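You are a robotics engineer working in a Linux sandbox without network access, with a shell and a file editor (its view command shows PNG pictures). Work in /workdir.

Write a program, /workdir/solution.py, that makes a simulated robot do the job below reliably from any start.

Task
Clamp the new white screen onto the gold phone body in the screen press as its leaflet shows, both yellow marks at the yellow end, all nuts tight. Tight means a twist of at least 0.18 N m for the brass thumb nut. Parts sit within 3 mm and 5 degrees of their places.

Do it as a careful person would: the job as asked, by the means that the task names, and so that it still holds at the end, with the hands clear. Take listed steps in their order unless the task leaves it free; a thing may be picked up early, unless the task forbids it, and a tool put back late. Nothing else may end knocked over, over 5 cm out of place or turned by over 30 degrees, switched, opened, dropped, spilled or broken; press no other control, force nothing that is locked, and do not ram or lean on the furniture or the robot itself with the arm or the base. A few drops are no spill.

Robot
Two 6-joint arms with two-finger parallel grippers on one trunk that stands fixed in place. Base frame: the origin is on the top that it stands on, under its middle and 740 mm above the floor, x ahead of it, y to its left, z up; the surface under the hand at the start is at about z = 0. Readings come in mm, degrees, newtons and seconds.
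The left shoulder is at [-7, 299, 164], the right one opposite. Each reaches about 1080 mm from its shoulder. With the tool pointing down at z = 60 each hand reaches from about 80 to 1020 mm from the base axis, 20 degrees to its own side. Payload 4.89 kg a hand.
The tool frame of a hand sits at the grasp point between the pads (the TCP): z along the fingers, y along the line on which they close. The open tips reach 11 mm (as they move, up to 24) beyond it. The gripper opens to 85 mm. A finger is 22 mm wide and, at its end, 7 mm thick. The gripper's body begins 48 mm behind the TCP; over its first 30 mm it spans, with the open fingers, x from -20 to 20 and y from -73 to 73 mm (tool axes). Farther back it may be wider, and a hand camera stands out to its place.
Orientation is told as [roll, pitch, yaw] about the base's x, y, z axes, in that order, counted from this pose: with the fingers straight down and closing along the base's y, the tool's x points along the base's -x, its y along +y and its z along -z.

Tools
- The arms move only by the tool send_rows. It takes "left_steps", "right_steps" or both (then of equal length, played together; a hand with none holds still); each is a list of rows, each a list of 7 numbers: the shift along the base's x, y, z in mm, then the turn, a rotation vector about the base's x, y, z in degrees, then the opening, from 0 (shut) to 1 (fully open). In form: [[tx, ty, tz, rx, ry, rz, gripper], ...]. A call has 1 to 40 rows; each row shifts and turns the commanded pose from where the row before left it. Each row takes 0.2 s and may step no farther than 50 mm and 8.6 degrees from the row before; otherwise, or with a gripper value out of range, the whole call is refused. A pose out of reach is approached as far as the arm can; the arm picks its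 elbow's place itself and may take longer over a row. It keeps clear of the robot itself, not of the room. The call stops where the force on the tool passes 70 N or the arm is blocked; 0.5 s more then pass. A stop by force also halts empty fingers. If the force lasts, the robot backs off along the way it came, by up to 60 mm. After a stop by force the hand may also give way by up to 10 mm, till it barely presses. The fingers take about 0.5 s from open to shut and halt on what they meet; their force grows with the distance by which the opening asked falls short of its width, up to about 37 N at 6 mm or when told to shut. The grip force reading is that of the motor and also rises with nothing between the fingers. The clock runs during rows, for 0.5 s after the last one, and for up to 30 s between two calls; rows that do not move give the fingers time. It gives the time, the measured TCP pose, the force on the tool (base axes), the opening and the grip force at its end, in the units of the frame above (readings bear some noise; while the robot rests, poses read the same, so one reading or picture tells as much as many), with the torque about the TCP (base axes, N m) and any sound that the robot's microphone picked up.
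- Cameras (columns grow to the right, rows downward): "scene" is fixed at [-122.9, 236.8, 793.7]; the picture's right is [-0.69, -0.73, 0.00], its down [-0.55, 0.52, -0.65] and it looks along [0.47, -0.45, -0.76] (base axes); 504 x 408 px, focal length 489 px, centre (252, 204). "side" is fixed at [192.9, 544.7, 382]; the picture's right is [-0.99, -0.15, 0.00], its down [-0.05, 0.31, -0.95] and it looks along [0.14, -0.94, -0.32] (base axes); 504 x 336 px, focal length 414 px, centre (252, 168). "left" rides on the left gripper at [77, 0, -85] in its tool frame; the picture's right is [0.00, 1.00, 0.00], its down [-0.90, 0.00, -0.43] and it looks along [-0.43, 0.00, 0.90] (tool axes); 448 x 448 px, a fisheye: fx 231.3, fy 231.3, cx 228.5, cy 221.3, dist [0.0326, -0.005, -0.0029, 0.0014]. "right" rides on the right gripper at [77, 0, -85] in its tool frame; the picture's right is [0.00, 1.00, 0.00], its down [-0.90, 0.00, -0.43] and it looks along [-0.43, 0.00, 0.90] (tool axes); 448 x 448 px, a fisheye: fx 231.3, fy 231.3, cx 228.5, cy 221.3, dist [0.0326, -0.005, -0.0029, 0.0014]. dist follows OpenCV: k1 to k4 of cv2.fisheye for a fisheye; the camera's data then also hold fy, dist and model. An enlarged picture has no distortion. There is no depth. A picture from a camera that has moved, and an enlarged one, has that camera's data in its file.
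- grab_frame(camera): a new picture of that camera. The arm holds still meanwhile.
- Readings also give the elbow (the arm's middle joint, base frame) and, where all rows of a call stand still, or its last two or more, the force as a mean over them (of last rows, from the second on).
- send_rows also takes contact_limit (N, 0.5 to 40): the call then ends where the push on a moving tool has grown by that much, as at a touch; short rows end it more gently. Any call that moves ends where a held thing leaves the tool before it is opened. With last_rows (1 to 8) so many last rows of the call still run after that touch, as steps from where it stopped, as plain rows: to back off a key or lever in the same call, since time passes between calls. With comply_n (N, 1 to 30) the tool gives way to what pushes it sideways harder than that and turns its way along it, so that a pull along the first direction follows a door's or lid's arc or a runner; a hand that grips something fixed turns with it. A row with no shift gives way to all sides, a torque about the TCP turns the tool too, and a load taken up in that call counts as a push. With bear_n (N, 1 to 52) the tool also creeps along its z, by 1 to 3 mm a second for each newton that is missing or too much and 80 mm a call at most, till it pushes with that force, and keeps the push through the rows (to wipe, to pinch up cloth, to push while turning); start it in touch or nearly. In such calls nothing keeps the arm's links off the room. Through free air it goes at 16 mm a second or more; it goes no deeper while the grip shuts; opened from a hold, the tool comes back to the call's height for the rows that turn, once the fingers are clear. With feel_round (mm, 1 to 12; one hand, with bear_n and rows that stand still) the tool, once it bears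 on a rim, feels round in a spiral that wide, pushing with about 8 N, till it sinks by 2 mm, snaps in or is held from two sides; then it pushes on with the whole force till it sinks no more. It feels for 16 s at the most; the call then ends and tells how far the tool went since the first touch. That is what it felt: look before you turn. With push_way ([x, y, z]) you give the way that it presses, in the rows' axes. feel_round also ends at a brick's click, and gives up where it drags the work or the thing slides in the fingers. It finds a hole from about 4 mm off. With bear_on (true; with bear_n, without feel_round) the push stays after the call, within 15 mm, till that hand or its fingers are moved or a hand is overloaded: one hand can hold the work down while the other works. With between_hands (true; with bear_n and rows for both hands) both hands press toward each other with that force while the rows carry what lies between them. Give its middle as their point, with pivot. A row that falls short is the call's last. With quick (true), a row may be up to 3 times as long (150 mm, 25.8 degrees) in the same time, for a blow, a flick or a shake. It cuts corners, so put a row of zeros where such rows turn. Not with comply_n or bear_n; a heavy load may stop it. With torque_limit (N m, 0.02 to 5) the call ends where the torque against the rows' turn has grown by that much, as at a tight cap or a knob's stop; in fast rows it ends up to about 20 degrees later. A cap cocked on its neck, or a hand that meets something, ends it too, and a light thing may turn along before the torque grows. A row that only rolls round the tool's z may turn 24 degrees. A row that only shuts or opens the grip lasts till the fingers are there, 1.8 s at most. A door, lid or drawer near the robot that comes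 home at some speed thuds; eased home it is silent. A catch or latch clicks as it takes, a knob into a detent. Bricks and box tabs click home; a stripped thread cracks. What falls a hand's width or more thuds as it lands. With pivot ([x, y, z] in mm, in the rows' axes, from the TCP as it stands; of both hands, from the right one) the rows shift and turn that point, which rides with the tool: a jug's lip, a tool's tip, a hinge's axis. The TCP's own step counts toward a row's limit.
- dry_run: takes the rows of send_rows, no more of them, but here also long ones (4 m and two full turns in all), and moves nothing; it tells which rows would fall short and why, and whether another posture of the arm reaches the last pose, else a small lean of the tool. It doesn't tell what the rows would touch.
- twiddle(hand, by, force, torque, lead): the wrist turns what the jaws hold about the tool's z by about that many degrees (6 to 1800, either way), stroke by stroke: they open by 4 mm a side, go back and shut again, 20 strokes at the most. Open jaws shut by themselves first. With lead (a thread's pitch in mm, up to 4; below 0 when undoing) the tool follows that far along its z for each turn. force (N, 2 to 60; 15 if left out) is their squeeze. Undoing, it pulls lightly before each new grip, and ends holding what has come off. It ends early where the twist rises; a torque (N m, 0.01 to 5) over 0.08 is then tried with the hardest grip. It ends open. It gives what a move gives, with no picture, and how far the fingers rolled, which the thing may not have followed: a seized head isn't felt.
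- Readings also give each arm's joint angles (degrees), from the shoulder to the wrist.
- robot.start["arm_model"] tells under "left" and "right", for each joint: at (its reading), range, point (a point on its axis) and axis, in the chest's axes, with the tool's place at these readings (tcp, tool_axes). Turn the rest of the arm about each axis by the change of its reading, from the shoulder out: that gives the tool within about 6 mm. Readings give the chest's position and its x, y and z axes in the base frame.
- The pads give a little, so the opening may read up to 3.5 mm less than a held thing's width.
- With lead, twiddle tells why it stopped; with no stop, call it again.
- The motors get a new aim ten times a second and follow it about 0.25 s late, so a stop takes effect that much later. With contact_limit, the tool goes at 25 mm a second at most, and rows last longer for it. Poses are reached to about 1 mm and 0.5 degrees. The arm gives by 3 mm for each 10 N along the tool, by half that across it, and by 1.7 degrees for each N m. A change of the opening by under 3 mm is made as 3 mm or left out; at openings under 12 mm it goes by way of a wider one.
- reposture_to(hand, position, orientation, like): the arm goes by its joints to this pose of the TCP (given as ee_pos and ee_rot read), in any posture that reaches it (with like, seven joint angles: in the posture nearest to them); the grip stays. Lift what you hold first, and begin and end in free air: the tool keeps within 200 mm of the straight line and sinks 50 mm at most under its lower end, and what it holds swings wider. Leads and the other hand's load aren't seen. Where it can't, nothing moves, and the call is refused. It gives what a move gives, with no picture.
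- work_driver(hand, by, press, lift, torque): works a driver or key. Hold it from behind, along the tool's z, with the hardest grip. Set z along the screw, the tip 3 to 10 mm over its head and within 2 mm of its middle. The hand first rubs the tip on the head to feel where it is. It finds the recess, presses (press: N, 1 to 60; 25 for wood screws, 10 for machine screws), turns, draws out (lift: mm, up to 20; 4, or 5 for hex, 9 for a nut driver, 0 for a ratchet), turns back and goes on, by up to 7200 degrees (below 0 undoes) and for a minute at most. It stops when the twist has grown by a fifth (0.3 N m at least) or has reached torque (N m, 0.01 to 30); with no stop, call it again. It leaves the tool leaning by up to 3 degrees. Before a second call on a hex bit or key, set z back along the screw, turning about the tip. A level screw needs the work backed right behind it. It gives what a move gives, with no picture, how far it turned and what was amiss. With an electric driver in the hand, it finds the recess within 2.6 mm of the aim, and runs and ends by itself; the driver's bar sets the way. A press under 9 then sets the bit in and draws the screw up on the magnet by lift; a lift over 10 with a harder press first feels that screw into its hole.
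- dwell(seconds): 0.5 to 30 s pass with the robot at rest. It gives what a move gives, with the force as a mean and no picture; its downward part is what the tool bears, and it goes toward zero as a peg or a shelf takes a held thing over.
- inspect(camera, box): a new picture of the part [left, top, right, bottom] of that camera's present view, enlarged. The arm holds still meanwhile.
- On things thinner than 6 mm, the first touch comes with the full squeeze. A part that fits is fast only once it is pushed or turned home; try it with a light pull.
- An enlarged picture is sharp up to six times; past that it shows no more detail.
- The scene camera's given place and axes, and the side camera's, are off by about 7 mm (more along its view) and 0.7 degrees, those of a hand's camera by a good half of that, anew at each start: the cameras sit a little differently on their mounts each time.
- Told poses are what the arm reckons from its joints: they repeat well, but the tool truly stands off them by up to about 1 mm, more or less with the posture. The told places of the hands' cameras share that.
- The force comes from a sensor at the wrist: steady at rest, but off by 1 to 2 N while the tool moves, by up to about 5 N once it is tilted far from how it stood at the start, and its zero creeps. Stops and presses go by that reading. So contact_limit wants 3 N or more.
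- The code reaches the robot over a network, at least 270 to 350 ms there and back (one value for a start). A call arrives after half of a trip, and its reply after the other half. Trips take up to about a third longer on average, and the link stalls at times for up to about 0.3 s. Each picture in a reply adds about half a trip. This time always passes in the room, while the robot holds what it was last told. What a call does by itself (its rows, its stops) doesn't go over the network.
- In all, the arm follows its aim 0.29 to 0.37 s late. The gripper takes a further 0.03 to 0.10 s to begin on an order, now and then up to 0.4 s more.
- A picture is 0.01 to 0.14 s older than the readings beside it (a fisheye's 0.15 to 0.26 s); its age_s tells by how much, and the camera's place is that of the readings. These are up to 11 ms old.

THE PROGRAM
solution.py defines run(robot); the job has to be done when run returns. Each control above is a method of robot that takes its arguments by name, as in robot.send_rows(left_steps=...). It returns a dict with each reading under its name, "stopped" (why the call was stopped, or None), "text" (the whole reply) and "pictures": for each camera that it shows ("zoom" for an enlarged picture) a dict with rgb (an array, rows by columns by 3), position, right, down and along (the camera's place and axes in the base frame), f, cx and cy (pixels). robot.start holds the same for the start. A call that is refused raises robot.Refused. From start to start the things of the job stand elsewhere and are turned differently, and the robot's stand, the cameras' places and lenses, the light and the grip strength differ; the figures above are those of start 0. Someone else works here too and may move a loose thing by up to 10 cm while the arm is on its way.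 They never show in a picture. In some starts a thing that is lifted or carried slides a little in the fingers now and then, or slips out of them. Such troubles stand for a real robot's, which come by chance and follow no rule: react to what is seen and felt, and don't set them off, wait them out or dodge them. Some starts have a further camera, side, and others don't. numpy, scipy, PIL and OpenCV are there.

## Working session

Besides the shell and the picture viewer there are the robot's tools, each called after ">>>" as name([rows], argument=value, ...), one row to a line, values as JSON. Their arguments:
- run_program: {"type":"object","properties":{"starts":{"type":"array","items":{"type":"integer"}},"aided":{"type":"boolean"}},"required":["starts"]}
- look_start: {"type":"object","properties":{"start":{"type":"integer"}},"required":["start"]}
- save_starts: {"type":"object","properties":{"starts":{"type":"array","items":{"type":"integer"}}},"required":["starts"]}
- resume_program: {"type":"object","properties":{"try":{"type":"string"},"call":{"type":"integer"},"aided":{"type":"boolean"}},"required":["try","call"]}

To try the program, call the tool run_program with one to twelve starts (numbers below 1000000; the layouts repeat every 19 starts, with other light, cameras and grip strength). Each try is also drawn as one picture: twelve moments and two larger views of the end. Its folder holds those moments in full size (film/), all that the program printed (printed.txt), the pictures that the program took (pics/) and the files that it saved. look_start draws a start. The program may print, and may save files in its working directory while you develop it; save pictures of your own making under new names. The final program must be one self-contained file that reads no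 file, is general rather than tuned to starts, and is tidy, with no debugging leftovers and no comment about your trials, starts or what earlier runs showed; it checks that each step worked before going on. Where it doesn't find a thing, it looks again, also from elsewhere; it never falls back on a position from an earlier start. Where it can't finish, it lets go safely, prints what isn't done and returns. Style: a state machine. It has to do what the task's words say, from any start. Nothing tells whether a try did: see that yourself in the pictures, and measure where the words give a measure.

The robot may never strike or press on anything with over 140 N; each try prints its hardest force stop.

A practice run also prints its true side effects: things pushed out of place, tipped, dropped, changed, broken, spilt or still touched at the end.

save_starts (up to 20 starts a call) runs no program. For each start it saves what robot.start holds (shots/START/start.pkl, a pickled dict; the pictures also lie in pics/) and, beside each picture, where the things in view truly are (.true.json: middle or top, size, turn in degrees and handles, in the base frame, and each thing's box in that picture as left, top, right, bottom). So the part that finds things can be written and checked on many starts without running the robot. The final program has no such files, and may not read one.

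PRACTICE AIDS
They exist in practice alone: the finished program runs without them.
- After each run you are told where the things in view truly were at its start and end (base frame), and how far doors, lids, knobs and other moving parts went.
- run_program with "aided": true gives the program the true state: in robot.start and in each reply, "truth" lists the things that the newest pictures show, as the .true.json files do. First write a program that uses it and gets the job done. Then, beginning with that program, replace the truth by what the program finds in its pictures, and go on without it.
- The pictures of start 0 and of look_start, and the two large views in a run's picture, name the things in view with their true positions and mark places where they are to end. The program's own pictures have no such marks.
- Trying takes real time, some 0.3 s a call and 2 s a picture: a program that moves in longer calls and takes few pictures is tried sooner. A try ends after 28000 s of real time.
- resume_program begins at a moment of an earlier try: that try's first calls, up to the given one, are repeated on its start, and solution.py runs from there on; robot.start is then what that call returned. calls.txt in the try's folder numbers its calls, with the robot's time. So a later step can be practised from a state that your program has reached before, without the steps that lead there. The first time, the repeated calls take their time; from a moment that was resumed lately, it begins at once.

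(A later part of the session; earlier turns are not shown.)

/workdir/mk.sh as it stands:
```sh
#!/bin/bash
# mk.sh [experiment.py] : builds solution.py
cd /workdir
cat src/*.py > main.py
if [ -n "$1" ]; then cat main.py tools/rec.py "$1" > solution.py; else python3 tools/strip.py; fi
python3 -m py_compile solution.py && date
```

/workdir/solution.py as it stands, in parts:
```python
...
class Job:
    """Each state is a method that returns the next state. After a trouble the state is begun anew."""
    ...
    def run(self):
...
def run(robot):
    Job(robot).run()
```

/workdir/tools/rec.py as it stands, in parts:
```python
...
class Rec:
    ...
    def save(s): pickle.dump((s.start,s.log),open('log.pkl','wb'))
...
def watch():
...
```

>>> run_program(starts=[100,101,102,103,104,105,106,107,108,109])

```text
start 100: the program ran to its end; ended at 2099 s after 682 calls; force stops 0; side effects: none; picture: runs/036_start100/film.png
truly, at the start (base frame, mm): gold phone body middle [157.0, -81.0, 4.0], turned -173.0 degrees; new white screen middle [214.0, -200.0, 15.0], turned -94.0 degrees; red pressure plate middle [390.0, -161.0, 17.0], turned 0.0 degrees; orange buffer middle [444.0, -417.0, 8.0], turned 100.0 degrees; orange buffer middle [252.0, -65.0, 8.0], turned 77.0 degrees; orange buffer middle [403.0, -286.0, 8.0], turned 172.0 degrees; orange buffer middle [238.0, -271.0, 8.0], turned -64.0 degrees; brass thumb nut middle [281.0, -338.0, 7.0], turned 118.0 degrees; brass thumb nut middle [224.0, -327.0, 7.0], turned -50.0 degrees; brass thumb nut middle [339.0, -287.0, 7.0], turned 39.0 degrees; brass thumb nut middle [298.0, -401.0, 7.0], turned 100.0 degrees; screen press leaflet middle [569.0, -145.0, 133.0], turned -90.0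 degrees; screen rest middle [214.0, -200.0, 7.0], turned -94.0 degrees; folded orange t-shirt middle [220.0, -662.0, 29.0], turned -89.0 degrees; folded orange t-shirt middle [227.0, -659.0, 9.0], turned -91.0 degrees
truly, at the end (base frame, mm): gold phone body middle [307.0, 10.0, 18.0], turned -90.0 degrees; new white screen middle [306.0, 10.0, 22.0], turned -91.0 degrees; red pressure plate middle [307.0, 10.0, 40.0], turned 90.0 degrees; orange buffer middle [256.0, -36.0, 40.0], turned 159.0 degrees; orange buffer middle [357.0, -35.0, 40.0], turned 18.0 degrees; orange buffer middle [356.0, 57.0, 40.0], turned -138.0 degrees; orange buffer middle [256.0, 57.0, 40.0], turned -25.0 degrees; brass thumb nut middle [356.0, -36.0, 55.0], turned 115.0 degrees; brass thumb nut middle [356.0, 56.0, 55.0], turned -29.0 degrees; brass thumb nut middle [256.0, -36.0, 55.0], turned 61.0 degrees; brass thumb nut middle [256.0, 56.0, 55.0], turned 153.0 degrees; rear housing middle [306.0, 270.0, 14.0], turned -90.0 degrees; bar phone leaflet middle [570.0, 415.0, 133.0], turned -90.0 degrees; steel inner frame middle [366.0, 395.0, 4.0], turned -90.0 degrees; screen rest middle [214.0, -200.0, 7.0], turned -94.0 degrees; number keypad middle [366.0, 555.0, 3.0], turned -90.0 degrees
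put nut: the right arm did not arrive (stopped in row 4 (right hand): the held thing left the tool; the commanded pose is now the measured one)
The screen is clamped.

start 101: the program ran to its end; ended at 1762 s after 551 calls; force stops 0; side effects: none; picture: runs/036_start101/film.png
truly, at the start (base frame, mm): gold phone body middle [165.0, -231.0, 4.0], turned -143.0 degrees; new white screen middle [226.0, -428.0, 15.0], turned -59.0 degrees; red pressure plate middle [445.0, -410.0, 17.0], turned 3.0 degrees; orange buffer middle [76.0, -611.0, 8.0], turned 44.0 degrees; orange buffer middle [368.0, -528.0, 8.0], turned 139.0 degrees; orange buffer middle [436.0, -674.0, 8.0], turned 11.0 degrees; orange buffer middle [179.0, -680.0, 8.0], turned 156.0 degrees; brass thumb nut middle [251.0, -532.0, 7.0], turned 132.0 degrees; brass thumb nut middle [329.0, -607.0, 7.0], turned 43.0 degrees; brass thumb nut middle [324.0, -552.0, 7.0], turned 27.0 degrees; brass thumb nut middle [371.0, -689.0, 7.0], turned -74.0 degrees; folded orange t-shirt middle [270.0, -912.0, 29.0], turned -89.0 degrees; rear housing middle [356.0, 20.0, 14.0], turned -90.0 degrees; folded orange t-shirt middle [277.0, -909.0, 9.0], turned -91.0 degrees; bar phone leaflet middle [620.0, 165.0, 133.0], turned -90.0 degrees; steel inner frame middle [416.0, 145.0, 4.0], turned -90.0 degrees
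truly, at the end (base frame, mm): gold phone body middle [357.0, -240.0, 18.0], turned -90.0 degrees; new white screen middle [356.0, -240.0, 22.0], turned -90.0 degrees; red pressure plate middle [355.0, -240.0, 40.0], turned 90.0 degrees; orange buffer middle [306.0, -195.0, 40.0], turned 155.0 degrees; orange buffer middle [407.0, -194.0, 40.0], turned -161.0 degrees; orange buffer middle [306.0, -286.0, 40.0], turned 56.0 degrees; orange buffer middle [406.0, -286.0, 40.0], turned -111.0 degrees; brass thumb nut middle [406.0, -194.0, 55.0], turned 166.0 degrees; brass thumb nut middle [406.0, -286.0, 55.0], turned 79.0 degrees; brass thumb nut middle [306.0, -286.0, 55.0], turned 53.0 degrees; brass thumb nut middle [306.0, -194.0, 55.0], turned -30.0 degrees; rear housing middle [356.0, 20.0, 14.0], turned -90.0 degrees; screen rest middle [226.0, -428.0, 7.0], turned -59.0 degrees; number keypad middle [416.0, 305.0, 3.0], turned -90.0 degrees; call key strip middle [346.0, 305.0, 3.0], turned -90.0 degrees; screen press leaflet middle [619.0, -405.0, 133.0], turned -89.0 degrees
The screen is clamped.

start 102: the program ran to its end; ended at 1917 s after 627 calls; force stops 0; side effects: none; picture: runs/036_start102/film.png
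truly, at the start (base frame, mm): gold phone body middle [144.0, -122.0, 4.0], turned -69.0 degrees; new white screen middle [287.0, -222.0, 15.0], turned -94.0 degrees; red pressure plate middle [433.0, -224.0, 17.0], turned 2.0 degrees; orange buffer middle [171.0, -421.0, 8.0], turned 121.0 degrees; orange buffer middle [153.0, -235.0, 8.0], turned -68.0 degrees; orange buffer middle [307.0, -282.0, 8.0], turned -55.0 degrees; orange buffer middle [307.0, -483.0, 8.0], turned -101.0 degrees; brass thumb nut middle [470.0, -343.0, 7.0], turned 88.0 degrees; brass thumb nut middle [235.0, -319.0, 7.0], turned -109.0 degrees; brass thumb nut middle [368.0, -359.0, 7.0], turned 73.0 degrees; brass thumb nut middle [248.0, -376.0, 7.0], turned -147.0 degrees; folded orange t-shirt middle [270.0, -712.0, 29.0], turned -89.0 degrees; folded orange t-shirt middle [277.0, -709.0, 9.0], turned -91.0 degrees; screen press leaflet middle [619.0, -195.0, 133.0], turned -90.0 degrees; screen rest middle [287.0, -222.0, 7.0], turned -94.0 degrees; rear housing middle [356.0, 220.0, 14.0], turned -90.0 degrees
truly, at the end (base frame, mm): gold phone body middle [356.0, -40.0, 18.0], turned -90.0 degrees; new white screen middle [356.0, -40.0, 22.0], turned -90.0 degrees; red pressure plate middle [356.0, -40.0, 40.0], turned 90.0 degrees; orange buffer middle [306.0, 7.0, 40.0], turned -180.0 degrees; orange buffer middle [406.0, -86.0, 40.0], turned -67.0 degrees; orange buffer middle [306.0, -86.0, 40.0], turned -23.0 degrees; orange buffer middle [406.0, 7.0, 40.0], turned -38.0 degrees; brass thumb nut middle [406.0, -86.0, 55.0], turned 88.0 degrees; brass thumb nut middle [306.0, -86.0, 55.0], turned -118.0 degrees; brass thumb nut middle [406.0, 6.0, 55.0], turned 91.0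 degrees; brass thumb nut middle [306.0, 6.0, 55.0], turned -144.0 degrees; rear housing middle [356.0, 220.0, 14.0], turned -90.0 degrees; screen rest middle [287.0, -222.0, 7.0], turned -94.0 degrees; bar phone leaflet middle [620.0, 365.0, 133.0], turned -90.0 degrees; steel inner frame middle [416.0, 345.0, 4.0], turned -90.0 degrees; number keypad middle [416.0, 505.0, 3.0], turned -90.0 degrees
The screen is clamped.

start 103: the program ran to its end; ended at 2302 s after 825 calls; force stops 0; side effects: none; picture: runs/036_start103/film.png
truly, at the start (base frame, mm): gold phone body middle [203.0, -275.0, 4.0], turned 79.0 degrees; new white screen middle [229.0, -363.0, 15.0], turned -92.0 degrees; red pressure plate middle [394.0, -309.0, 17.0], turned 2.0 degrees; orange buffer middle [340.0, -539.0, 8.0], turned -155.0 degrees; orange buffer middle [360.0, -414.0, 8.0], turned -177.0 degrees; orange buffer middle [206.0, -124.0, 8.0], turned 164.0 degrees; orange buffer middle [304.0, -265.0, 8.0], turned -16.0 degrees; brass thumb nut middle [280.0, -452.0, 7.0], turned 131.0 degrees; brass thumb nut middle [216.0, -427.0, 7.0], turned 131.0 degrees; brass thumb nut middle [279.0, -535.0, 7.0], turned -120.0 degrees; brass thumb nut middle [391.0, -501.0, 7.0], turned 16.0 degrees; folded orange t-shirt middle [220.0, -812.0, 29.0], turned -89.0 degrees; folded orange t-shirt middle [227.0, -809.0, 9.0], turned -91.0 degrees; rear housing middle [306.0, 120.0, 14.0], turned -90.0 degrees; screen press leaflet middle [569.0, -295.0, 133.0], turned -90.0 degrees; steel inner frame middle [366.0, 245.0, 4.0], turned -90.0 degrees
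truly, at the end (base frame, mm): gold phone body middle [306.0, -140.0, 18.0], turned -90.0 degrees; new white screen middle [306.0, -140.0, 22.0], turned -90.0 degrees; red pressure plate middle [305.0, -140.0, 40.0], turned 90.0 degrees; orange buffer middle [357.0, -186.0, 40.0], turned -109.0 degrees; orange buffer middle [357.0, -94.0, 40.0], turned -128.0 degrees; orange buffer middle [256.0, -94.0, 40.0], turned -157.0 degrees; orange buffer middle [256.0, -186.0, 40.0], turned 7.0 degrees; brass thumb nut middle [256.0, -186.0, 55.0], turned 157.0 degrees; brass thumb nut middle [356.0, -186.0, 55.0], turned 114.0 degrees; brass thumb nut middle [356.0, -94.0, 55.0], turned -69.0 degrees; brass thumb nut middle [256.0, -94.0, 55.0], turned 82.0 degrees; rear housing middle [306.0, 120.0, 14.0], turned -90.0 degrees; bar phone leaflet middle [570.0, 265.0, 133.0], turned -90.0 degrees; number keypad middle [366.0, 405.0, 3.0], turned -90.0 degrees; screen rest middle [229.0, -363.0, 7.0], turned -92.0 degrees; call key strip middle [296.0, 405.0, 3.0], turned -90.0 degrees
lay body: the right arm did not arrive (stopped in row 4 (right hand): the held thing left the tool; the commanded pose is now the measured one)
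lay body: the gold phone body is no longer where it was
lay body: the gold phone body is not in the hand as it should be
recover: the right arm did not arrive (stopped in row 8 (right hand): the held thing left the tool; the commanded pose is now the measured one)
lay body: the gold phone body does not sit in its place
put buffer: the right arm did not arrive (stopped in row 6 (right hand): the held thing left the tool; the commanded pose is now the measured one)
The screen is clamped.

start 104: the program ran to its end; ended at 1885 s after 587 calls; force stops 0; side effects: none; picture: runs/036_start104/film.png
truly, at the start (base frame, mm): gold phone body middle [249.0, -109.0, 4.0], turned -110.0 degrees; new white screen middle [239.0, -222.0, 15.0], turned -96.0 degrees; red pressure plate middle [395.0, -175.0, 17.0], turned 0.0 degrees; orange buffer middle [127.0, -323.0, 8.0], turned 0.0 degrees; orange buffer middle [210.0, -290.0, 8.0], turned 92.0 degrees; orange buffer middle [174.0, -400.0, 8.0], turned -154.0 degrees; orange buffer middle [58.0, -107.0, 8.0], turned -166.0 degrees; brass thumb nut middle [308.0, -338.0, 7.0], turned 84.0 degrees; brass thumb nut middle [304.0, -427.0, 7.0], turned -97.0 degrees; brass thumb nut middle [374.0, -317.0, 7.0], turned 122.0 degrees; brass thumb nut middle [437.0, -352.0, 7.0], turned 139.0 degrees; folded orange t-shirt middle [220.0, -662.0, 29.0], turned -89.0 degrees; folded orange t-shirt middle [227.0, -659.0, 9.0], turned -91.0 degrees; screen press leaflet middle [569.0, -145.0, 133.0], turned -90.0 degrees; screen rest middle [239.0, -222.0, 7.0], turned -96.0 degrees
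truly, at the end (base frame, mm): gold phone body middle [307.0, 10.0, 18.0], turned -90.0 degrees; new white screen middle [306.0, 10.0, 22.0], turned -90.0 degrees; red pressure plate middle [307.0, 10.0, 40.0], turned 90.0 degrees; orange buffer middle [257.0, 56.0, 40.0], turned 43.0 degrees; orange buffer middle [357.0, 56.0, 40.0], turned 112.0 degrees; orange buffer middle [256.0, -37.0, 40.0], turned -113.0 degrees; orange buffer middle [357.0, -36.0, 40.0], turned 166.0 degrees; brass thumb nut middle [356.0, -36.0, 55.0], turned 100.0 degrees; brass thumb nut middle [256.0, 56.0, 55.0], turned -42.0 degrees; brass thumb nut middle [356.0, 56.0, 55.0], turned 142.0 degrees; brass thumb nut middle [256.0, -36.0, 55.0], turned 161.0 degrees; rear housing middle [306.0, 270.0, 14.0], turned -90.0 degrees; bar phone leaflet middle [570.0, 415.0, 133.0], turned -90.0 degrees; steel inner frame middle [366.0, 395.0, 4.0], turned -90.0 degrees; screen rest middle [239.0, -222.0, 7.0], turned -96.0 degrees; number keypad middle [366.0, 555.0, 3.0], turned -90.0 degrees
The screen is clamped.

start 105: the program ran to its end; ended at 1878 s after 584 calls; force stops 0; side effects: none; picture: runs/036_start105/film.png
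truly, at the start (base frame, mm): gold phone body middle [150.0, -98.0, 4.0], turned -67.0 degrees; new white screen middle [189.0, -213.0, 15.0], turned -81.0 degrees; red pressure plate middle [451.0, -220.0, 17.0], turned 0.0 degrees; orange buffer middle [399.0, -114.0, 8.0], turned 122.0 degrees; orange buffer middle [486.0, -396.0, 8.0], turned -135.0 degrees; orange buffer middle [463.0, -121.0, 8.0], turned -90.0 degrees; orange buffer middle [305.0, -427.0, 8.0], turned -55.0 degrees; brass thumb nut middle [288.0, -261.0, 7.0], turned -104.0 degrees; brass thumb nut middle [368.0, -339.0, 7.0], turned -150.0 degrees; brass thumb nut middle [323.0, -213.0, 7.0], turned 80.0 degrees; brass thumb nut middle [434.0, -369.0, 7.0], turned 86.0 degrees; folded orange t-shirt middle [270.0, -712.0, 29.0], turned -89.0 degrees; folded orange t-shirt middle [277.0, -709.0, 9.0], turned -91.0 degrees; screen press leaflet middle [619.0, -195.0, 133.0], turned -90.0 degrees; rear housing middle [356.0, 220.0, 14.0], turned -90.0 degrees; screen rest middle [189.0, -213.0, 7.0], turned -81.0 degrees
truly, at the end (base frame, mm): gold phone body middle [356.0, -40.0, 18.0], turned -90.0 degrees; new white screen middle [356.0, -41.0, 22.0], turned -90.0 degrees; red pressure plate middle [357.0, -40.0, 40.0], turned 90.0 degrees; orange buffer middle [306.0, 7.0, 40.0], turned 64.0 degrees; orange buffer middle [406.0, 6.0, 40.0], turned -95.0 degrees; orange buffer middle [407.0, -85.0, 40.0], turned -56.0 degrees; orange buffer middle [306.0, -85.0, 40.0], turned 14.0 degrees; brass thumb nut middle [306.0, -86.0, 55.0], turned -114.0 degrees; brass thumb nut middle [406.0, -86.0, 55.0], turned -146.0 degrees; brass thumb nut middle [306.0, 6.0, 55.0], turned 80.0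 degrees; brass thumb nut middle [406.0, 6.0, 55.0], turned 94.0 degrees; rear housing middle [356.0, 220.0, 14.0], turned -90.0 degrees; bar phone leaflet middle [620.0, 365.0, 133.0], turned -90.0 degrees; screen rest middle [189.0, -213.0, 7.0], turned -81.0 degrees; steel inner frame middle [416.0, 345.0, 4.0], turned -90.0 degrees; number keypad middle [416.0, 505.0, 3.0], turned -90.0 degrees
lay screen: the right arm did not arrive (stopped in row 4 (right hand): the held thing left the tool; the commanded pose is now the measured one)
lay plate: the right arm did not arrive (stopped in row 8 (right hand): the held thing left the tool; the commanded pose is now the measured one)
The screen is clamped.

start 106: the program ran to its end; ended at 1815 s after 558 calls; force stops 0; side effects: none; picture: runs/036_start106/film.png
truly, at the start (base frame, mm): gold phone body middle [198.0, -97.0, 4.0], turned -87.0 degrees; new white screen middle [307.0, -269.0, 15.0], turned -86.0 degrees; red pressure plate middle [451.0, -220.0, 17.0], turned 0.0 degrees; orange buffer middle [417.0, -441.0, 8.0], turned 67.0 degrees; orange buffer middle [287.0, -471.0, 8.0], turned -15.0 degrees; orange buffer middle [132.0, -264.0, 8.0], turned -128.0 degrees; orange buffer middle [343.0, -475.0, 8.0], turned 141.0 degrees; brass thumb nut middle [254.0, -355.0, 7.0], turned -165.0 degrees; brass thumb nut middle [311.0, -406.0, 7.0], turned 101.0 degrees; brass thumb nut middle [448.0, -332.0, 7.0], turned 26.0 degrees; brass thumb nut middle [360.0, -338.0, 7.0], turned 95.0 degrees; folded orange t-shirt middle [270.0, -712.0, 29.0], turned -89.0 degrees; screen press leaflet middle [619.0, -195.0, 133.0], turned -90.0 degrees; folded orange t-shirt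 middle [277.0, -709.0, 9.0], turned -91.0 degrees; screen rest middle [307.0, -269.0, 7.0], turned -86.0 degrees; rear housing middle [356.0, 220.0, 14.0], turned -90.0 degrees
truly, at the end (base frame, mm): gold phone body middle [357.0, -40.0, 18.0], turned -90.0 degrees; new white screen middle [356.0, -40.0, 22.0], turned -90.0 degrees; red pressure plate middle [356.0, -39.0, 40.0], turned 90.0 degrees; orange buffer middle [407.0, -86.0, 40.0], turned 127.0 degrees; orange buffer middle [306.0, -86.0, 40.0], turned 54.0 degrees; orange buffer middle [306.0, 6.0, 40.0], turned -141.0 degrees; orange buffer middle [407.0, 7.0, 40.0], turned -99.0 degrees; brass thumb nut middle [406.0, 6.0, 55.0], turned -162.0 degrees; brass thumb nut middle [306.0, 6.0, 55.0], turned 156.0 degrees; brass thumb nut middle [406.0, -86.0, 55.0], turned 16.0 degrees; brass thumb nut middle [306.0, -86.0, 55.0], turned 98.0 degrees; rear housing middle [356.0, 220.0, 14.0], turned -90.0 degrees; bar phone leaflet middle [620.0, 365.0, 133.0], turned -90.0 degrees; steel inner frame middle [416.0, 345.0, 4.0], turned -90.0 degrees; number keypad middle [416.0, 505.0, 3.0], turned -90.0 degrees; call key strip middle [346.0, 505.0, 3.0], turned -90.0 degrees
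The screen is clamped.

start 107: the program ran to its end; ended at 1845 s after 559 calls; force stops 0; side effects: none; picture: runs/036_start107/film.png
truly, at the start (base frame, mm): gold phone body middle [198.0, -87.0, 4.0], turned -141.0 degrees; new white screen middle [176.0, -255.0, 15.0], turned -53.0 degrees; red pressure plate middle [204.0, -444.0, 17.0], turned -105.0 degrees; orange buffer middle [346.0, -463.0, 8.0], turned -11.0 degrees; orange buffer middle [451.0, -344.0, 8.0], turned 112.0 degrees; orange buffer middle [476.0, -415.0, 8.0], turned -18.0 degrees; orange buffer middle [294.0, -211.0, 8.0], turned -10.0 degrees; brass thumb nut middle [303.0, -335.0, 7.0], turned -108.0 degrees; brass thumb nut middle [336.0, -418.0, 7.0], turned -89.0 degrees; brass thumb nut middle [377.0, -297.0, 7.0], turned -168.0 degrees; brass thumb nut middle [415.0, -413.0, 7.0], turned -113.0 degrees; screen press leaflet middle [610.0, -186.0, 133.0], turned -89.0 degrees; folded orange t-shirt middle [270.0, -712.0, 29.0], turned -89.0 degrees; folded orange t-shirt middle [277.0, -709.0, 9.0], turned -91.0 degrees
truly, at the end (base frame, mm): gold phone body middle [357.0, -40.0, 18.0], turned -90.0 degrees; new white screen middle [356.0, -40.0, 22.0], turned -90.0 degrees; red pressure plate middle [355.0, -40.0, 40.0], turned -90.0 degrees; orange buffer middle [406.0, 6.0, 40.0], turned 53.0 degrees; orange buffer middle [307.0, 6.0, 40.0], turned 161.0 degrees; orange buffer middle [407.0, -86.0, 40.0], turned 49.0 degrees; orange buffer middle [307.0, -86.0, 40.0], turned 0.0 degrees; brass thumb nut middle [306.0, -86.0, 55.0], turned -102.0 degrees; brass thumb nut middle [406.0, 6.0, 55.0], turned -56.0 degrees; brass thumb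 nut middle [306.0, 6.0, 55.0], turned -161.0 degrees; brass thumb nut middle [406.0, -86.0, 55.0], turned -97.0 degrees; rear housing middle [356.0, 220.0, 14.0], turned -90.0 degrees; bar phone leaflet middle [620.0, 365.0, 133.0], turned -90.0 degrees; steel inner frame middle [416.0, 345.0, 4.0], turned -90.0 degrees; number keypad middle [416.0, 505.0, 3.0], turned -90.0 degrees; call key strip middle [346.0, 505.0, 3.0], turned -90.0 degrees
lay body: the right arm did not arrive (stopped in row 1 (right hand): the held thing left the tool; the commanded pose is now the measured one)
The screen is clamped.

start 108: the program ran to its end; ended at 1818 s after 554 calls; force stops 0; side effects: none; picture: runs/036_start108/film.png
truly, at the start (base frame, mm): gold phone body middle [176.0, -96.0, 4.0], turned -115.0 degrees; new white screen middle [296.0, -270.0, 15.0], turned -90.0 degrees; red pressure plate middle [441.0, -171.0, 17.0], turned -175.0 degrees; orange buffer middle [240.0, -199.0, 8.0], turned 47.0 degrees; orange buffer middle [205.0, -355.0, 8.0], turned 101.0 degrees; orange buffer middle [403.0, -455.0, 8.0], turned -28.0 degrees; orange buffer middle [373.0, -331.0, 8.0], turned -69.0 degrees; brass thumb nut middle [323.0, -376.0, 7.0], turned -73.0 degrees; brass thumb nut middle [345.0, -452.0, 7.0], turned -20.0 degrees; brass thumb nut middle [427.0, -276.0, 7.0], turned 107.0 degrees; brass thumb nut middle [383.0, -400.0, 7.0], turned 18.0 degrees; screen press leaflet middle [619.0, -195.0, 133.0], turned -90.0 degrees; folded orange t-shirt middle [270.0, -712.0, 29.0], turned -89.0 degrees; folded orange t-shirt middle [277.0, -709.0, 9.0], turned -91.0 degrees; rear housing middle [356.0, 220.0, 14.0], turned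 -90.0 degrees; screen rest middle [296.0, -270.0, 7.0], turned -90.0 degrees
truly, at the end (base frame, mm): gold phone body middle [356.0, -40.0, 18.0], turned -90.0 degrees; new white screen middle [356.0, -40.0, 22.0], turned -90.0 degrees; red pressure plate middle [356.0, -40.0, 40.0], turned -90.0 degrees; orange buffer middle [407.0, -86.0, 40.0], turned 54.0 degrees; orange buffer middle [307.0, 7.0, 40.0], turned 136.0 degrees; orange buffer middle [406.0, 6.0, 40.0], turned 31.0 degrees; orange buffer middle [307.0, -86.0, 40.0], turned -37.0 degrees; brass thumb nut middle [306.0, 6.0, 55.0], turned -39.0 degrees; brass thumb nut middle [306.0, -86.0, 55.0], turned 9.0 degrees; brass thumb nut middle [406.0, 6.0, 55.0], turned 111.0 degrees; brass thumb nut middle [406.0, -86.0, 55.0], turned 30.0 degrees; rear housing middle [356.0, 220.0, 14.0], turned -90.0 degrees; bar phone leaflet middle [620.0, 365.0, 133.0], turned -90.0 degrees; steel inner frame middle [416.0, 345.0, 4.0], turned -90.0 degrees; number keypad middle [416.0, 505.0, 3.0], turned -90.0 degrees; call key strip middle [346.0, 505.0, 3.0], turned -90.0 degrees
The screen is clamped.

start 109: the program ran to its end; ended at 1655 s after 494 calls; force stops 0; side effects: none; picture: runs/036_start109/film.png
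truly, at the start (base frame, mm): gold phone body middle [200.0, -13.0, 4.0], turned -120.0 degrees; new white screen middle [303.0, -222.0, 15.0], turned -89.0 degrees; red pressure plate middle [104.0, -185.0, 17.0], turned 9.0 degrees; orange buffer middle [284.0, -126.0, 8.0], turned -12.0 degrees; orange buffer middle [561.0, -372.0, 8.0], turned -146.0 degrees; orange buffer middle [340.0, -104.0, 8.0], turned -50.0 degrees; orange buffer middle [226.0, -288.0, 8.0], turned -62.0 degrees; brass thumb nut middle [398.0, -237.0, 7.0], turned 85.0 degrees; brass thumb nut middle [351.0, -367.0, 7.0], turned -98.0 degrees; brass thumb nut middle [373.0, -303.0, 7.0], turned 92.0 degrees; brass thumb nut middle [444.0, -328.0, 7.0], turned 59.0 degrees; screen press leaflet middle [569.0, -69.0, 133.0], turned -81.0 degrees; folded orange t-shirt middle [270.0, -662.0, 29.0], turned -89.0 degrees; folded orange t-shirt middle [277.0, -659.0, 9.0], turned -91.0 degrees
truly, at the end (base frame, mm): gold phone body middle [356.0, 10.0, 18.0], turned -90.0 degrees; new white screen middle [356.0, 10.0, 22.0], turned -90.0 degrees; red pressure plate middle [357.0, 10.0, 40.0], turned 90.0 degrees; orange buffer middle [406.0, 57.0, 40.0], turned 25.0 degrees; orange buffer middle [407.0, -36.0, 40.0], turned -111.0 degrees; orange buffer middle [307.0, -36.0, 40.0], turned -47.0 degrees; orange buffer middle [307.0, 56.0, 40.0], turned -12.0 degrees; brass thumb nut middle [306.0, -36.0, 55.0], turned 88.0 degrees; brass thumb nut middle [306.0, 56.0, 55.0], turned -79.0 degrees; brass thumb nut middle [406.0, 56.0, 55.0], turned 107.0 degrees; brass thumb nut middle [406.0, -36.0, 55.0], turned 62.0 degrees; rear housing middle [356.0, 270.0, 14.0], turned -90.0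 degrees; screen press leaflet middle [569.0, -69.0, 133.0], turned -81.0 degrees; bar phone leaflet middle [620.0, 415.0, 133.0], turned -90.0 degrees; steel inner frame middle [416.0, 395.0, 4.0], turned -90.0 degrees; screen rest middle [303.0, -222.0, 7.0], turned -89.0 degrees
The screen is clamped.
```

```bash
cd /workdir && head -c 1500 runs/036_start103/calls.txt; echo; grep -n -i "left the tool" runs/036_start103/calls.txt runs/036_start107/calls.txt runs/036_start105/calls.txt runs/036_start100/calls.txt | cut -c1-200; ls runs/036_start103/pics | grep png | head -80 | tr '\n' ' '; cat tools/slips.py
```

```text
1 5.0 s send_rows
2 8.2 s send_rows
3 8.7 s grab_frame
4 15.7 s send_rows
5 16.1 s grab_frame
6 22.5 s send_rows
7 22.9 s grab_frame
8 29.6 s send_rows
9 29.9 s grab_frame
10 35.3 s send_rows
11 35.7 s inspect
12 36.7 s dry_run
13 41.0 s send_rows
14 41.5 s inspect
15 42.1 s dry_run
16 45.4 s send_rows
17 45.7 s inspect
18 46.2 s dry_run
19 48.6 s send_rows
20 49.0 s inspect
21 49.6 s dry_run
22 52.3 s send_rows
23 52.7 s inspect
24 53.2 s dry_run
25 56.6 s send_rows
26 56.9 s inspect
27 57.5 s dry_run
28 60.7 s send_rows
29 61.0 s inspect
30 66.2 s send_rows
31 66.5 s inspect
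32 68.9 s send_rows
33 69.3 s inspect
34 70.3 s dry_run
35 73.5 s send_rows
36 77.1 s send_rows
37 77.5 s inspect
38 79.1 s send_rows
39 81.9 s send_rows
40 84.3 s send_rows
41 85.5 s send_rows
42 86.8 s send_rows
43 88.2 s send_rows
44 89.6 s send_rows
45 91.0 s send_rows
46 92.3 s send_rows
47 93.7 s send_rows
48 95.1 s send_rows
49 96.5 s send_rows
50 97.8 s send_rows
51 99.2 s send_rows
52 101.5 s send_rows
53 103.2 s send_rows
54 105.0 s send_rows
55 106.9 s send_rows
56 108.8 s send_rows
57 112.0 s send_rows
58 112.4 s inspect
59 115.7 s send_rows
60 116.0 s inspect
61 121.0 s send_rows
62 121.4 s inspect
63 125.2 s send_rows
64 125.6 s grab_frame
65 131.3 s send_rows
66 131.6 s grab_frame
67 137.8 s send_rows
68 138.2 s grab_frame
69 144.6 s send_rows
70 145.0 s grab_frame
71 151.6 s send_rows
72 151.9 s grab_frame
73 160.9 s send_rows
74 161.3 s inspect
75 163.7 s send_rows
76 164.0 s inspect
77
000_left.png 000_right.png 000_scene.png 000_side.png 004_right.png 007_right.png 010_right.png 013_right.png 016_zoom.png 020_zoom.png 023_zoom.png 027_zoom.png 031_zoom.png 034_zoom.png 038_zoom.png 041_zoom.png 043_zoom.png 048_zoom.png 075_zoom.png 078_zoom.png 080_zoom.png 083_right.png 085_right.png 088_right.png 090_right.png 093_right.png 096_zoom.png 098_zoom.png 103_zoom.png 109_zoom.png 111_zoom.png 113_zoom.png 116_right.png 118_right.png 121_right.png 123_right.png 126_zoom.png 128_zoom.png 135_zoom.png 153_zoom.png 161_zoom.png 163_zoom.png 165_zoom.png 167_right.png 170_right.png 172_right.png 174_right.png 177_zoom.png 179_zoom.png 183_zoom.png 198_zoom.png 210_zoom.png 212_zoom.png 214_zoom.png 220_zoom.png 222_zoom.png 224_zoom.png 226_right.png 229_right.png 231_right.png 233_right.png 235_right.png 238_zoom.png 240_zoom.png 244_zoom.png 261_zoom.png 276_zoom.png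 278_zoom.png 280_zoom.png 284_zoom.png 298_zoom.png 307_zoom.png 314_zoom.png 316_zoom.png 318_zoom.png 323_zoom.png 338_zoom.png 353_zoom.png 356_zoom.png 358_zoom.png import pickle,glob,sys,numpy as np,os
for f in sorted(glob.glob('/workdir/runs/0*/log.pkl')):
    run=f.split('/')[-2]
    if not(sys.argv[1]<=run[:3]<=sys.argv[2]): continue
    st,log=pickle.load(open(f,'rb')); g=None; n=0
    for i,(nm,k,o) in enumerate(log):
        if 'right_ee_pos' not in o: continue
        if 'left the tool' in (o['stopped'] or '') and g:
            print(run,i+1,'w',g[2],'from',np.round(g[1]),'at',np.round(o['right_ee_pos']),'after',round(o['time']-g[0],1),'grip no',n,o.get('sound',''))
        if o['right_grasp_force']>8 and o['right_width']>10:
            if g is None: g=(o['time'],o['right_ee_pos'],o['right_width']); n+=1
        else: g=None
```

```bash
cd /workdir && cp solution.py /tmp/final_036.py && cat > tools/early.py <<'EOF'
def exp(robot):
    watch()
    Job.lay_plate=lambda self: None
    out=open('notes.txt','w'); real=sys.stdout; sys.stdout=out
    try: Job(robot).run()
    except Exception: traceback.print_exc(file=out)
    sys.stdout=real; out.close()
    print(*[l[:150] for l in open('notes.txt') if not l.startswith((' ','==','examine','seen','press','recog','rearr'))][-8:],sep='',end='')
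EOF
./mk.sh tools/early.py
```

```text
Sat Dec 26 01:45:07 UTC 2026
```

>>> run_program(starts=[103,107], aided=true)

```text
start 103: the program ran to its end; ended at 209 s after 104 calls; force stops 0; side effects: none; picture: runs/037_start103/film.png
truly, at the start (base frame, mm): gold phone body middle [203.0, -275.0, 4.0], turned 79.0 degrees; new white screen middle [229.0, -363.0, 15.0], turned -92.0 degrees; red pressure plate middle [394.0, -309.0, 17.0], turned 2.0 degrees; orange buffer middle [340.0, -539.0, 8.0], turned -155.0 degrees; orange buffer middle [360.0, -414.0, 8.0], turned -177.0 degrees; orange buffer middle [206.0, -124.0, 8.0], turned 164.0 degrees; orange buffer middle [304.0, -265.0, 8.0], turned -16.0 degrees; brass thumb nut middle [280.0, -452.0, 7.0], turned 131.0 degrees; brass thumb nut middle [216.0, -427.0, 7.0], turned 131.0 degrees; brass thumb nut middle [279.0, -535.0, 7.0], turned -120.0 degrees; brass thumb nut middle [391.0, -501.0, 7.0], turned 16.0 degrees; folded orange t-shirt middle [220.0, -812.0, 29.0], turned -89.0 degrees; folded orange t-shirt middle [227.0, -809.0, 9.0], turned -91.0 degrees; rear housing middle [306.0, 120.0, 14.0], turned -90.0 degrees; screen press leaflet middle [569.0, -295.0, 133.0], turned -90.0 degrees; steel inner frame middle [366.0, 245.0, 4.0], turned -90.0 degrees
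truly, at the end (base frame, mm): gold phone body middle [306.0, -140.0, 18.0], turned -90.0 degrees; new white screen middle [306.0, -140.0, 22.0], turned -90.0 degrees; red pressure plate middle [394.0, -309.0, 17.0], turned 2.0 degrees; orange buffer middle [340.0, -539.0, 8.0], turned -155.0 degrees; orange buffer middle [360.0, -414.0, 8.0], turned -177.0 degrees; orange buffer middle [206.0, -124.0, 8.0], turned 164.0 degrees; orange buffer middle [304.0, -265.0, 8.0], turned -16.0 degrees; brass thumb nut middle [280.0, -452.0, 7.0], turned 131.0 degrees; brass thumb nut middle [216.0, -427.0, 7.0], turned 131.0 degrees; brass thumb nut middle [279.0, -535.0, 7.0], turned -120.0 degrees; brass thumb nut middle [391.0, -501.0, 7.0], turned 16.0 degrees; rear housing middle [306.0, 120.0, 14.0], turned -90.0 degrees; screen press leaflet middle [569.0, -295.0, 133.0], turned -90.0 degrees; screen rest middle [229.0, -363.0, 7.0], turned -92.0 degrees; bar phone leaflet middle [570.0, 265.0, 133.0], turned -90.0 degrees; number keypad middle [366.0, 405.0, 3.0], turned -90.0 degrees

start 107: the program ran to its end; ended at 202 s after 98 calls; force stops 0; side effects: none; picture: runs/037_start107/film.png
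truly, at the start (base frame, mm): gold phone body middle [198.0, -87.0, 4.0], turned -141.0 degrees; new white screen middle [176.0, -255.0, 15.0], turned -53.0 degrees; red pressure plate middle [204.0, -444.0, 17.0], turned -105.0 degrees; orange buffer middle [346.0, -463.0, 8.0], turned -11.0 degrees; orange buffer middle [451.0, -344.0, 8.0], turned 112.0 degrees; orange buffer middle [476.0, -415.0, 8.0], turned -18.0 degrees; orange buffer middle [294.0, -211.0, 8.0], turned -10.0 degrees; brass thumb nut middle [303.0, -335.0, 7.0], turned -108.0 degrees; brass thumb nut middle [336.0, -418.0, 7.0], turned -89.0 degrees; brass thumb nut middle [377.0, -297.0, 7.0], turned -168.0 degrees; brass thumb nut middle [415.0, -413.0, 7.0], turned -113.0 degrees; screen press leaflet middle [610.0, -186.0, 133.0], turned -89.0 degrees; folded orange t-shirt middle [270.0, -712.0, 29.0], turned -89.0 degrees; folded orange t-shirt middle [277.0, -709.0, 9.0], turned -91.0 degrees
truly, at the end (base frame, mm): gold phone body middle [356.0, -40.0, 18.0], turned -90.0 degrees; new white screen middle [356.0, -40.0, 22.0], turned -90.0 degrees; red pressure plate middle [204.0, -444.0, 17.0], turned -105.0 degrees; orange buffer middle [346.0, -463.0, 8.0], turned -11.0 degrees; orange buffer middle [451.0, -344.0, 8.0], turned 112.0 degrees; orange buffer middle [476.0, -415.0, 8.0], turned -18.0 degrees; orange buffer middle [294.0, -211.0, 8.0], turned -10.0 degrees; brass thumb nut middle [303.0, -335.0, 7.0], turned -108.0 degrees; brass thumb nut middle [336.0, -418.0, 7.0], turned -89.0 degrees; brass thumb nut middle [377.0, -297.0, 7.0], turned -168.0 degrees; brass thumb nut middle [415.0, -413.0, 7.0], turned -113.0 degrees; screen press leaflet middle [610.0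, -186.0, 133.0], turned -89.0 degrees; rear housing middle [356.0, 220.0, 14.0], turned -90.0 degrees; bar phone leaflet middle [620.0, 365.0, 133.0], turned -90.0 degrees; steel inner frame middle [416.0, 345.0, 4.0], turned -90.0 degrees; number keypad middle [416.0, 505.0, 3.0], turned -90.0 degrees
```

```bash
cd /workdir && python3 - <<'EOF'
from PIL import Image, ImageDraw
import os
d='runs/036_start103/pics/'
names=['048_zoom','075_zoom','083_right','096_zoom','103_zoom','109_zoom','126_zoom','135_zoom','153_zoom','161_zoom','177_zoom','183_zoom','198_zoom','210_zoom','212_zoom','220_zoom','238_zoom','244_zoom','261_zoom','276_zoom']
W=300
im=Image.new('RGB',(5*W,4*W))
for i,n in enumerate(names):
    p=Image.open(d+n+'.png').convert('RGB').resize((W,W)); ImageDraw.Draw(p).text((4,4),n,fill=(255,255,0)); im.paste(p,((i%5)*W,(i//5)*W))
im.save('/tmp/m103.png')
EOF
awk 'NR>=36 && NR<=215' runs/036_start103/calls.txt | awk '{printf "%s:%s:%s ", $1,$2,substr($4,1,2)}' | fold -w 220
```

```text
36:77.1:se 37:77.5:in 38:79.1:se 39:81.9:se 40:84.3:se 41:85.5:se 42:86.8:se 43:88.2:se 44:89.6:se 45:91.0:se 46:92.3:se 47:93.7:se 48:95.1:se 49:96.5:se 50:97.8:se 51:99.2:se 52:101.5:se 53:103.2:se 54:105.0:se 55:106.9
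:se 56:108.8:se 57:112.0:se 58:112.4:in 59:115.7:se 60:116.0:in 61:121.0:se 62:121.4:in 63:125.2:se 64:125.6:gr 65:131.3:se 66:131.6:gr 67:137.8:se 68:138.2:gr 69:144.6:se 70:145.0:gr 71:151.6:se 72:151.9:gr 73:160.9:se 
74:161.3:in 75:163.7:se 76:164.0:in 77:165.2:dr 78:168.0:se 79:171.6:se 80:172.1:in 81:174.2:se 82:176.1:se 83:178.1:se 84:181.2:se 85:181.6:in 86:184.9:se 87:185.3:in 88:190.2:se 89:190.5:in 90:194.6:se 91:195.0:gr 92:2
01.2:se 93:201.6:gr 94:207.9:se 95:208.3:gr 96:214.6:se 97:215.0:gr 98:222.9:se 99:223.3:in 100:225.7:se 101:226.1:in 102:227.3:dr 103:227.8:dr 104:228.1:dr 105:231.7:se 106:235.2:se 107:235.6:in 108:237.3:se 109:240.1:s
e 110:242.5:se 111:243.7:se 112:245.1:se 113:246.5:se 114:247.9:se 115:249.2:se 116:250.6:se 117:251.9:se 118:253.3:se 119:254.6:se 120:256.9:se 121:258.6:se 122:265.4:se 123:265.8:in 124:268.1:se 125:272.4:se 126:274.8:
se 127:276.8:se 128:278.0:se 129:281.9:se 130:282.2:in 131:285.5:se 132:285.9:in 133:290.7:se 134:291.1:in 135:295.2:se 136:295.6:gr 137:301.9:se 138:302.3:gr 139:308.5:se 140:308.8:gr 141:315.5:se 142:315.9:gr 143:322.0
:se 144:322.3:in 145:324.7:se 146:325.0:in 147:326.2:dr 148:330.7:se 149:333.7:se 150:334.0:in 151:335.8:se 152:338.5:se 153:340.9:se 154:342.0:se 155:343.3:se 156:344.7:se 157:346.1:se 158:347.4:se 159:348.8:se 160:351.
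1:se 161:352.9:se 162:358.9:se 163:359.3:in 164:361.4:se 165:362.8:se 166:364.2:se 167:365.6:se 168:367.0:se 169:369.5:se 170:379.3:se 171:381.9:se 172:383.6:se 173:387.0:se 174:387.3:in 175:390.6:se 176:391.0:in 177:395
.9:se 178:396.2:in 179:398.5:se 180:400.4:se 181:401.8:se 182:404.6:se 183:405.0:in 184:408.3:se 185:408.6:in 186:413.6:se 187:414.0:in 188:418.1:se 189:418.4:gr 190:423.9:se 191:424.3:gr 192:430.6:se 193:430.9:gr 194:43
7.1:se 195:437.4:gr 196:443.7:se 197:444.0:gr 198:454.0:se 199:454.4:in 200:456.8:se 201:457.1:in 202:458.3:dr 203:461.1:se 204:464.1:se 205:464.5:in 206:466.2:se 207:469.2:se 208:471.5:se 209:472.6:se 210:474.0:se 211:4
75.4:se 212:476.8:se 213:478.2:se 214:479.5:se 215:480.9:se 
```

View /tmp/m103.png

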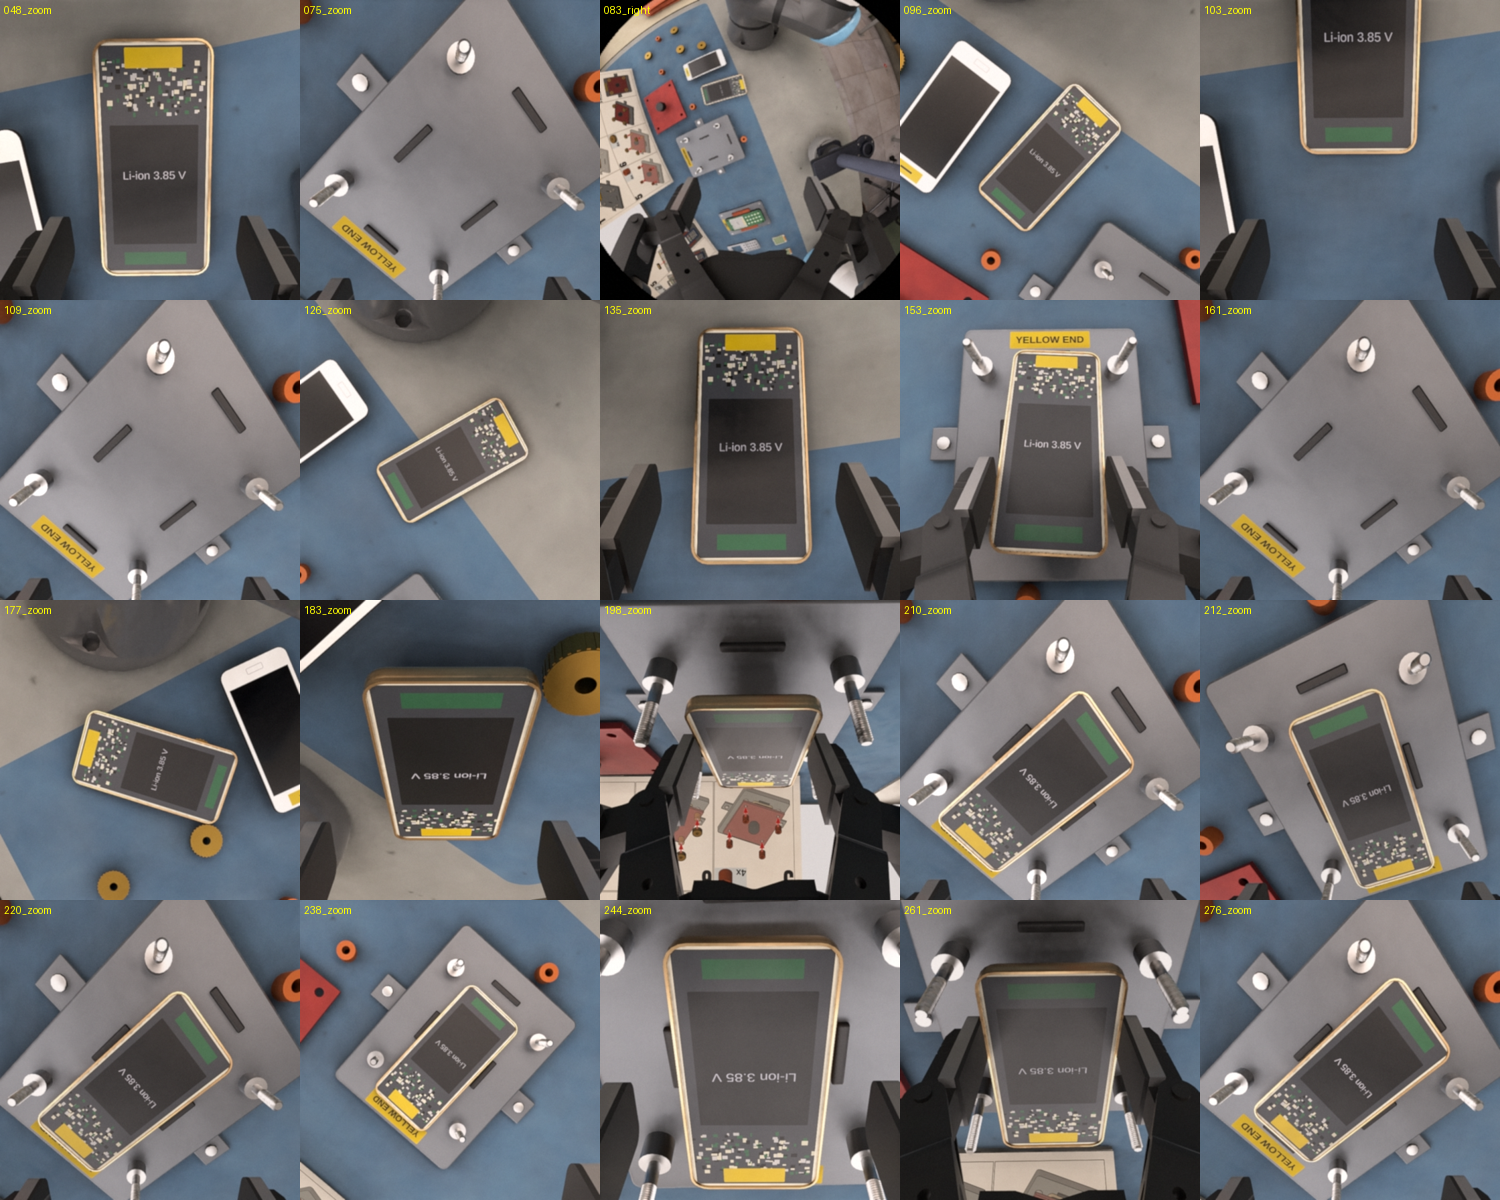

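```bash
cd /workdir && cat tools/chaos.py; cat tools/fast.py
```

```text
def exp(robot):
    """fast run in which the fingers are opened once while each kind of part is carried"""
    watch()
    rng=np.random.default_rng(int(abs(robot.start['left_ee_pos'][1]*10+robot.start['right_ee_pos'][0]*10))+SEED)
    left=dict(DROPS); bring=Bench.bring
    def dropping(self,target):
        arm,held=self.arm,self.held; key=NK[held.kind]
        if left.get(key,0)>0:
            left[key]-=1
            pts=[arm.aim]+arm.route(arm.aim,pose_of(target@inverse(held.place))+max(GUIDE_DEPTH[held.kind]+15.0,25.0)*UP,CARRY_HEIGHT)
            rows=arm.rows(pts[1:],35.0,8.0); n=int(rng.integers(1,len(rows)+1))
            if rng.random()<LATE: n=max(1,len(rows)-int(rng.integers(0,5)))
            rows=rows[:n][:38]; o=min(1.0,(arm.width+8)/85)
            rows[-1][6]=o
            arm.send(rows+[[0.]*6+[o]]*2); arm.aim=arm.pose.copy(); arm.send(arm.still(4))
            b=[(t['centre'],t['yaw']) for t in robot.truth or [] if t['name']==held.kind.name]
            print('DROP',key,arm.pose.round(0)[:3].tolist(),file=sys.stdout)
            raise Trouble('forced drop')
        return bring(self,target)
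    Bench.bring=dropping
    def run_down(self,seat): self.bench.turn_nut(360.0,SNUG)
    Job.run_down=run_down
    def tighten(self): print('fast end')
    Job.tighten=tighten
    out=open('notes.txt','w'); real=sys.stdout; sys.stdout=out
    try: Job(robot).run()
    except Exception: traceback.print_exc(file=out)
    sys.stdout=real; out.close()
    print(*[l[:110] for l in open('notes.txt') if not l.startswith((' ','==','examine','seen','press','recog','rearr','drag','DROP')) and 'forced' not in l][-8:],sep='',end='')
def exp(robot):
    """full run without running the nuts down"""
    watch()
    def run_down(self,seat): self.bench.turn_nut(360.0,SNUG)
    Job.run_down=run_down
    def tighten(self): print('fast end')
    Job.tighten=tighten
    out=open('notes.txt','w'); real=sys.stdout; sys.stdout=out
    try: Job(robot).run()
    except Exception: traceback.print_exc(file=out)
    sys.stdout=real; out.close()
    print(*[l[:150] for l in open('notes.txt') if not l.startswith((' ','==','examine','seen','press','recog','rearr'))][-8:],sep='',end='')
```

```bash
cd /workdir && (cat tools/chaos.py; echo "SEED=2; LATE=0.15; DROPS=dict(BODY=1,SCREEN=1,PLATE=1,BUFFER=2,NUT=2)") > /tmp/chaos2.py && ./mk.sh /tmp/chaos2.py
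```

```text
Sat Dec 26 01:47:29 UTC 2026
```

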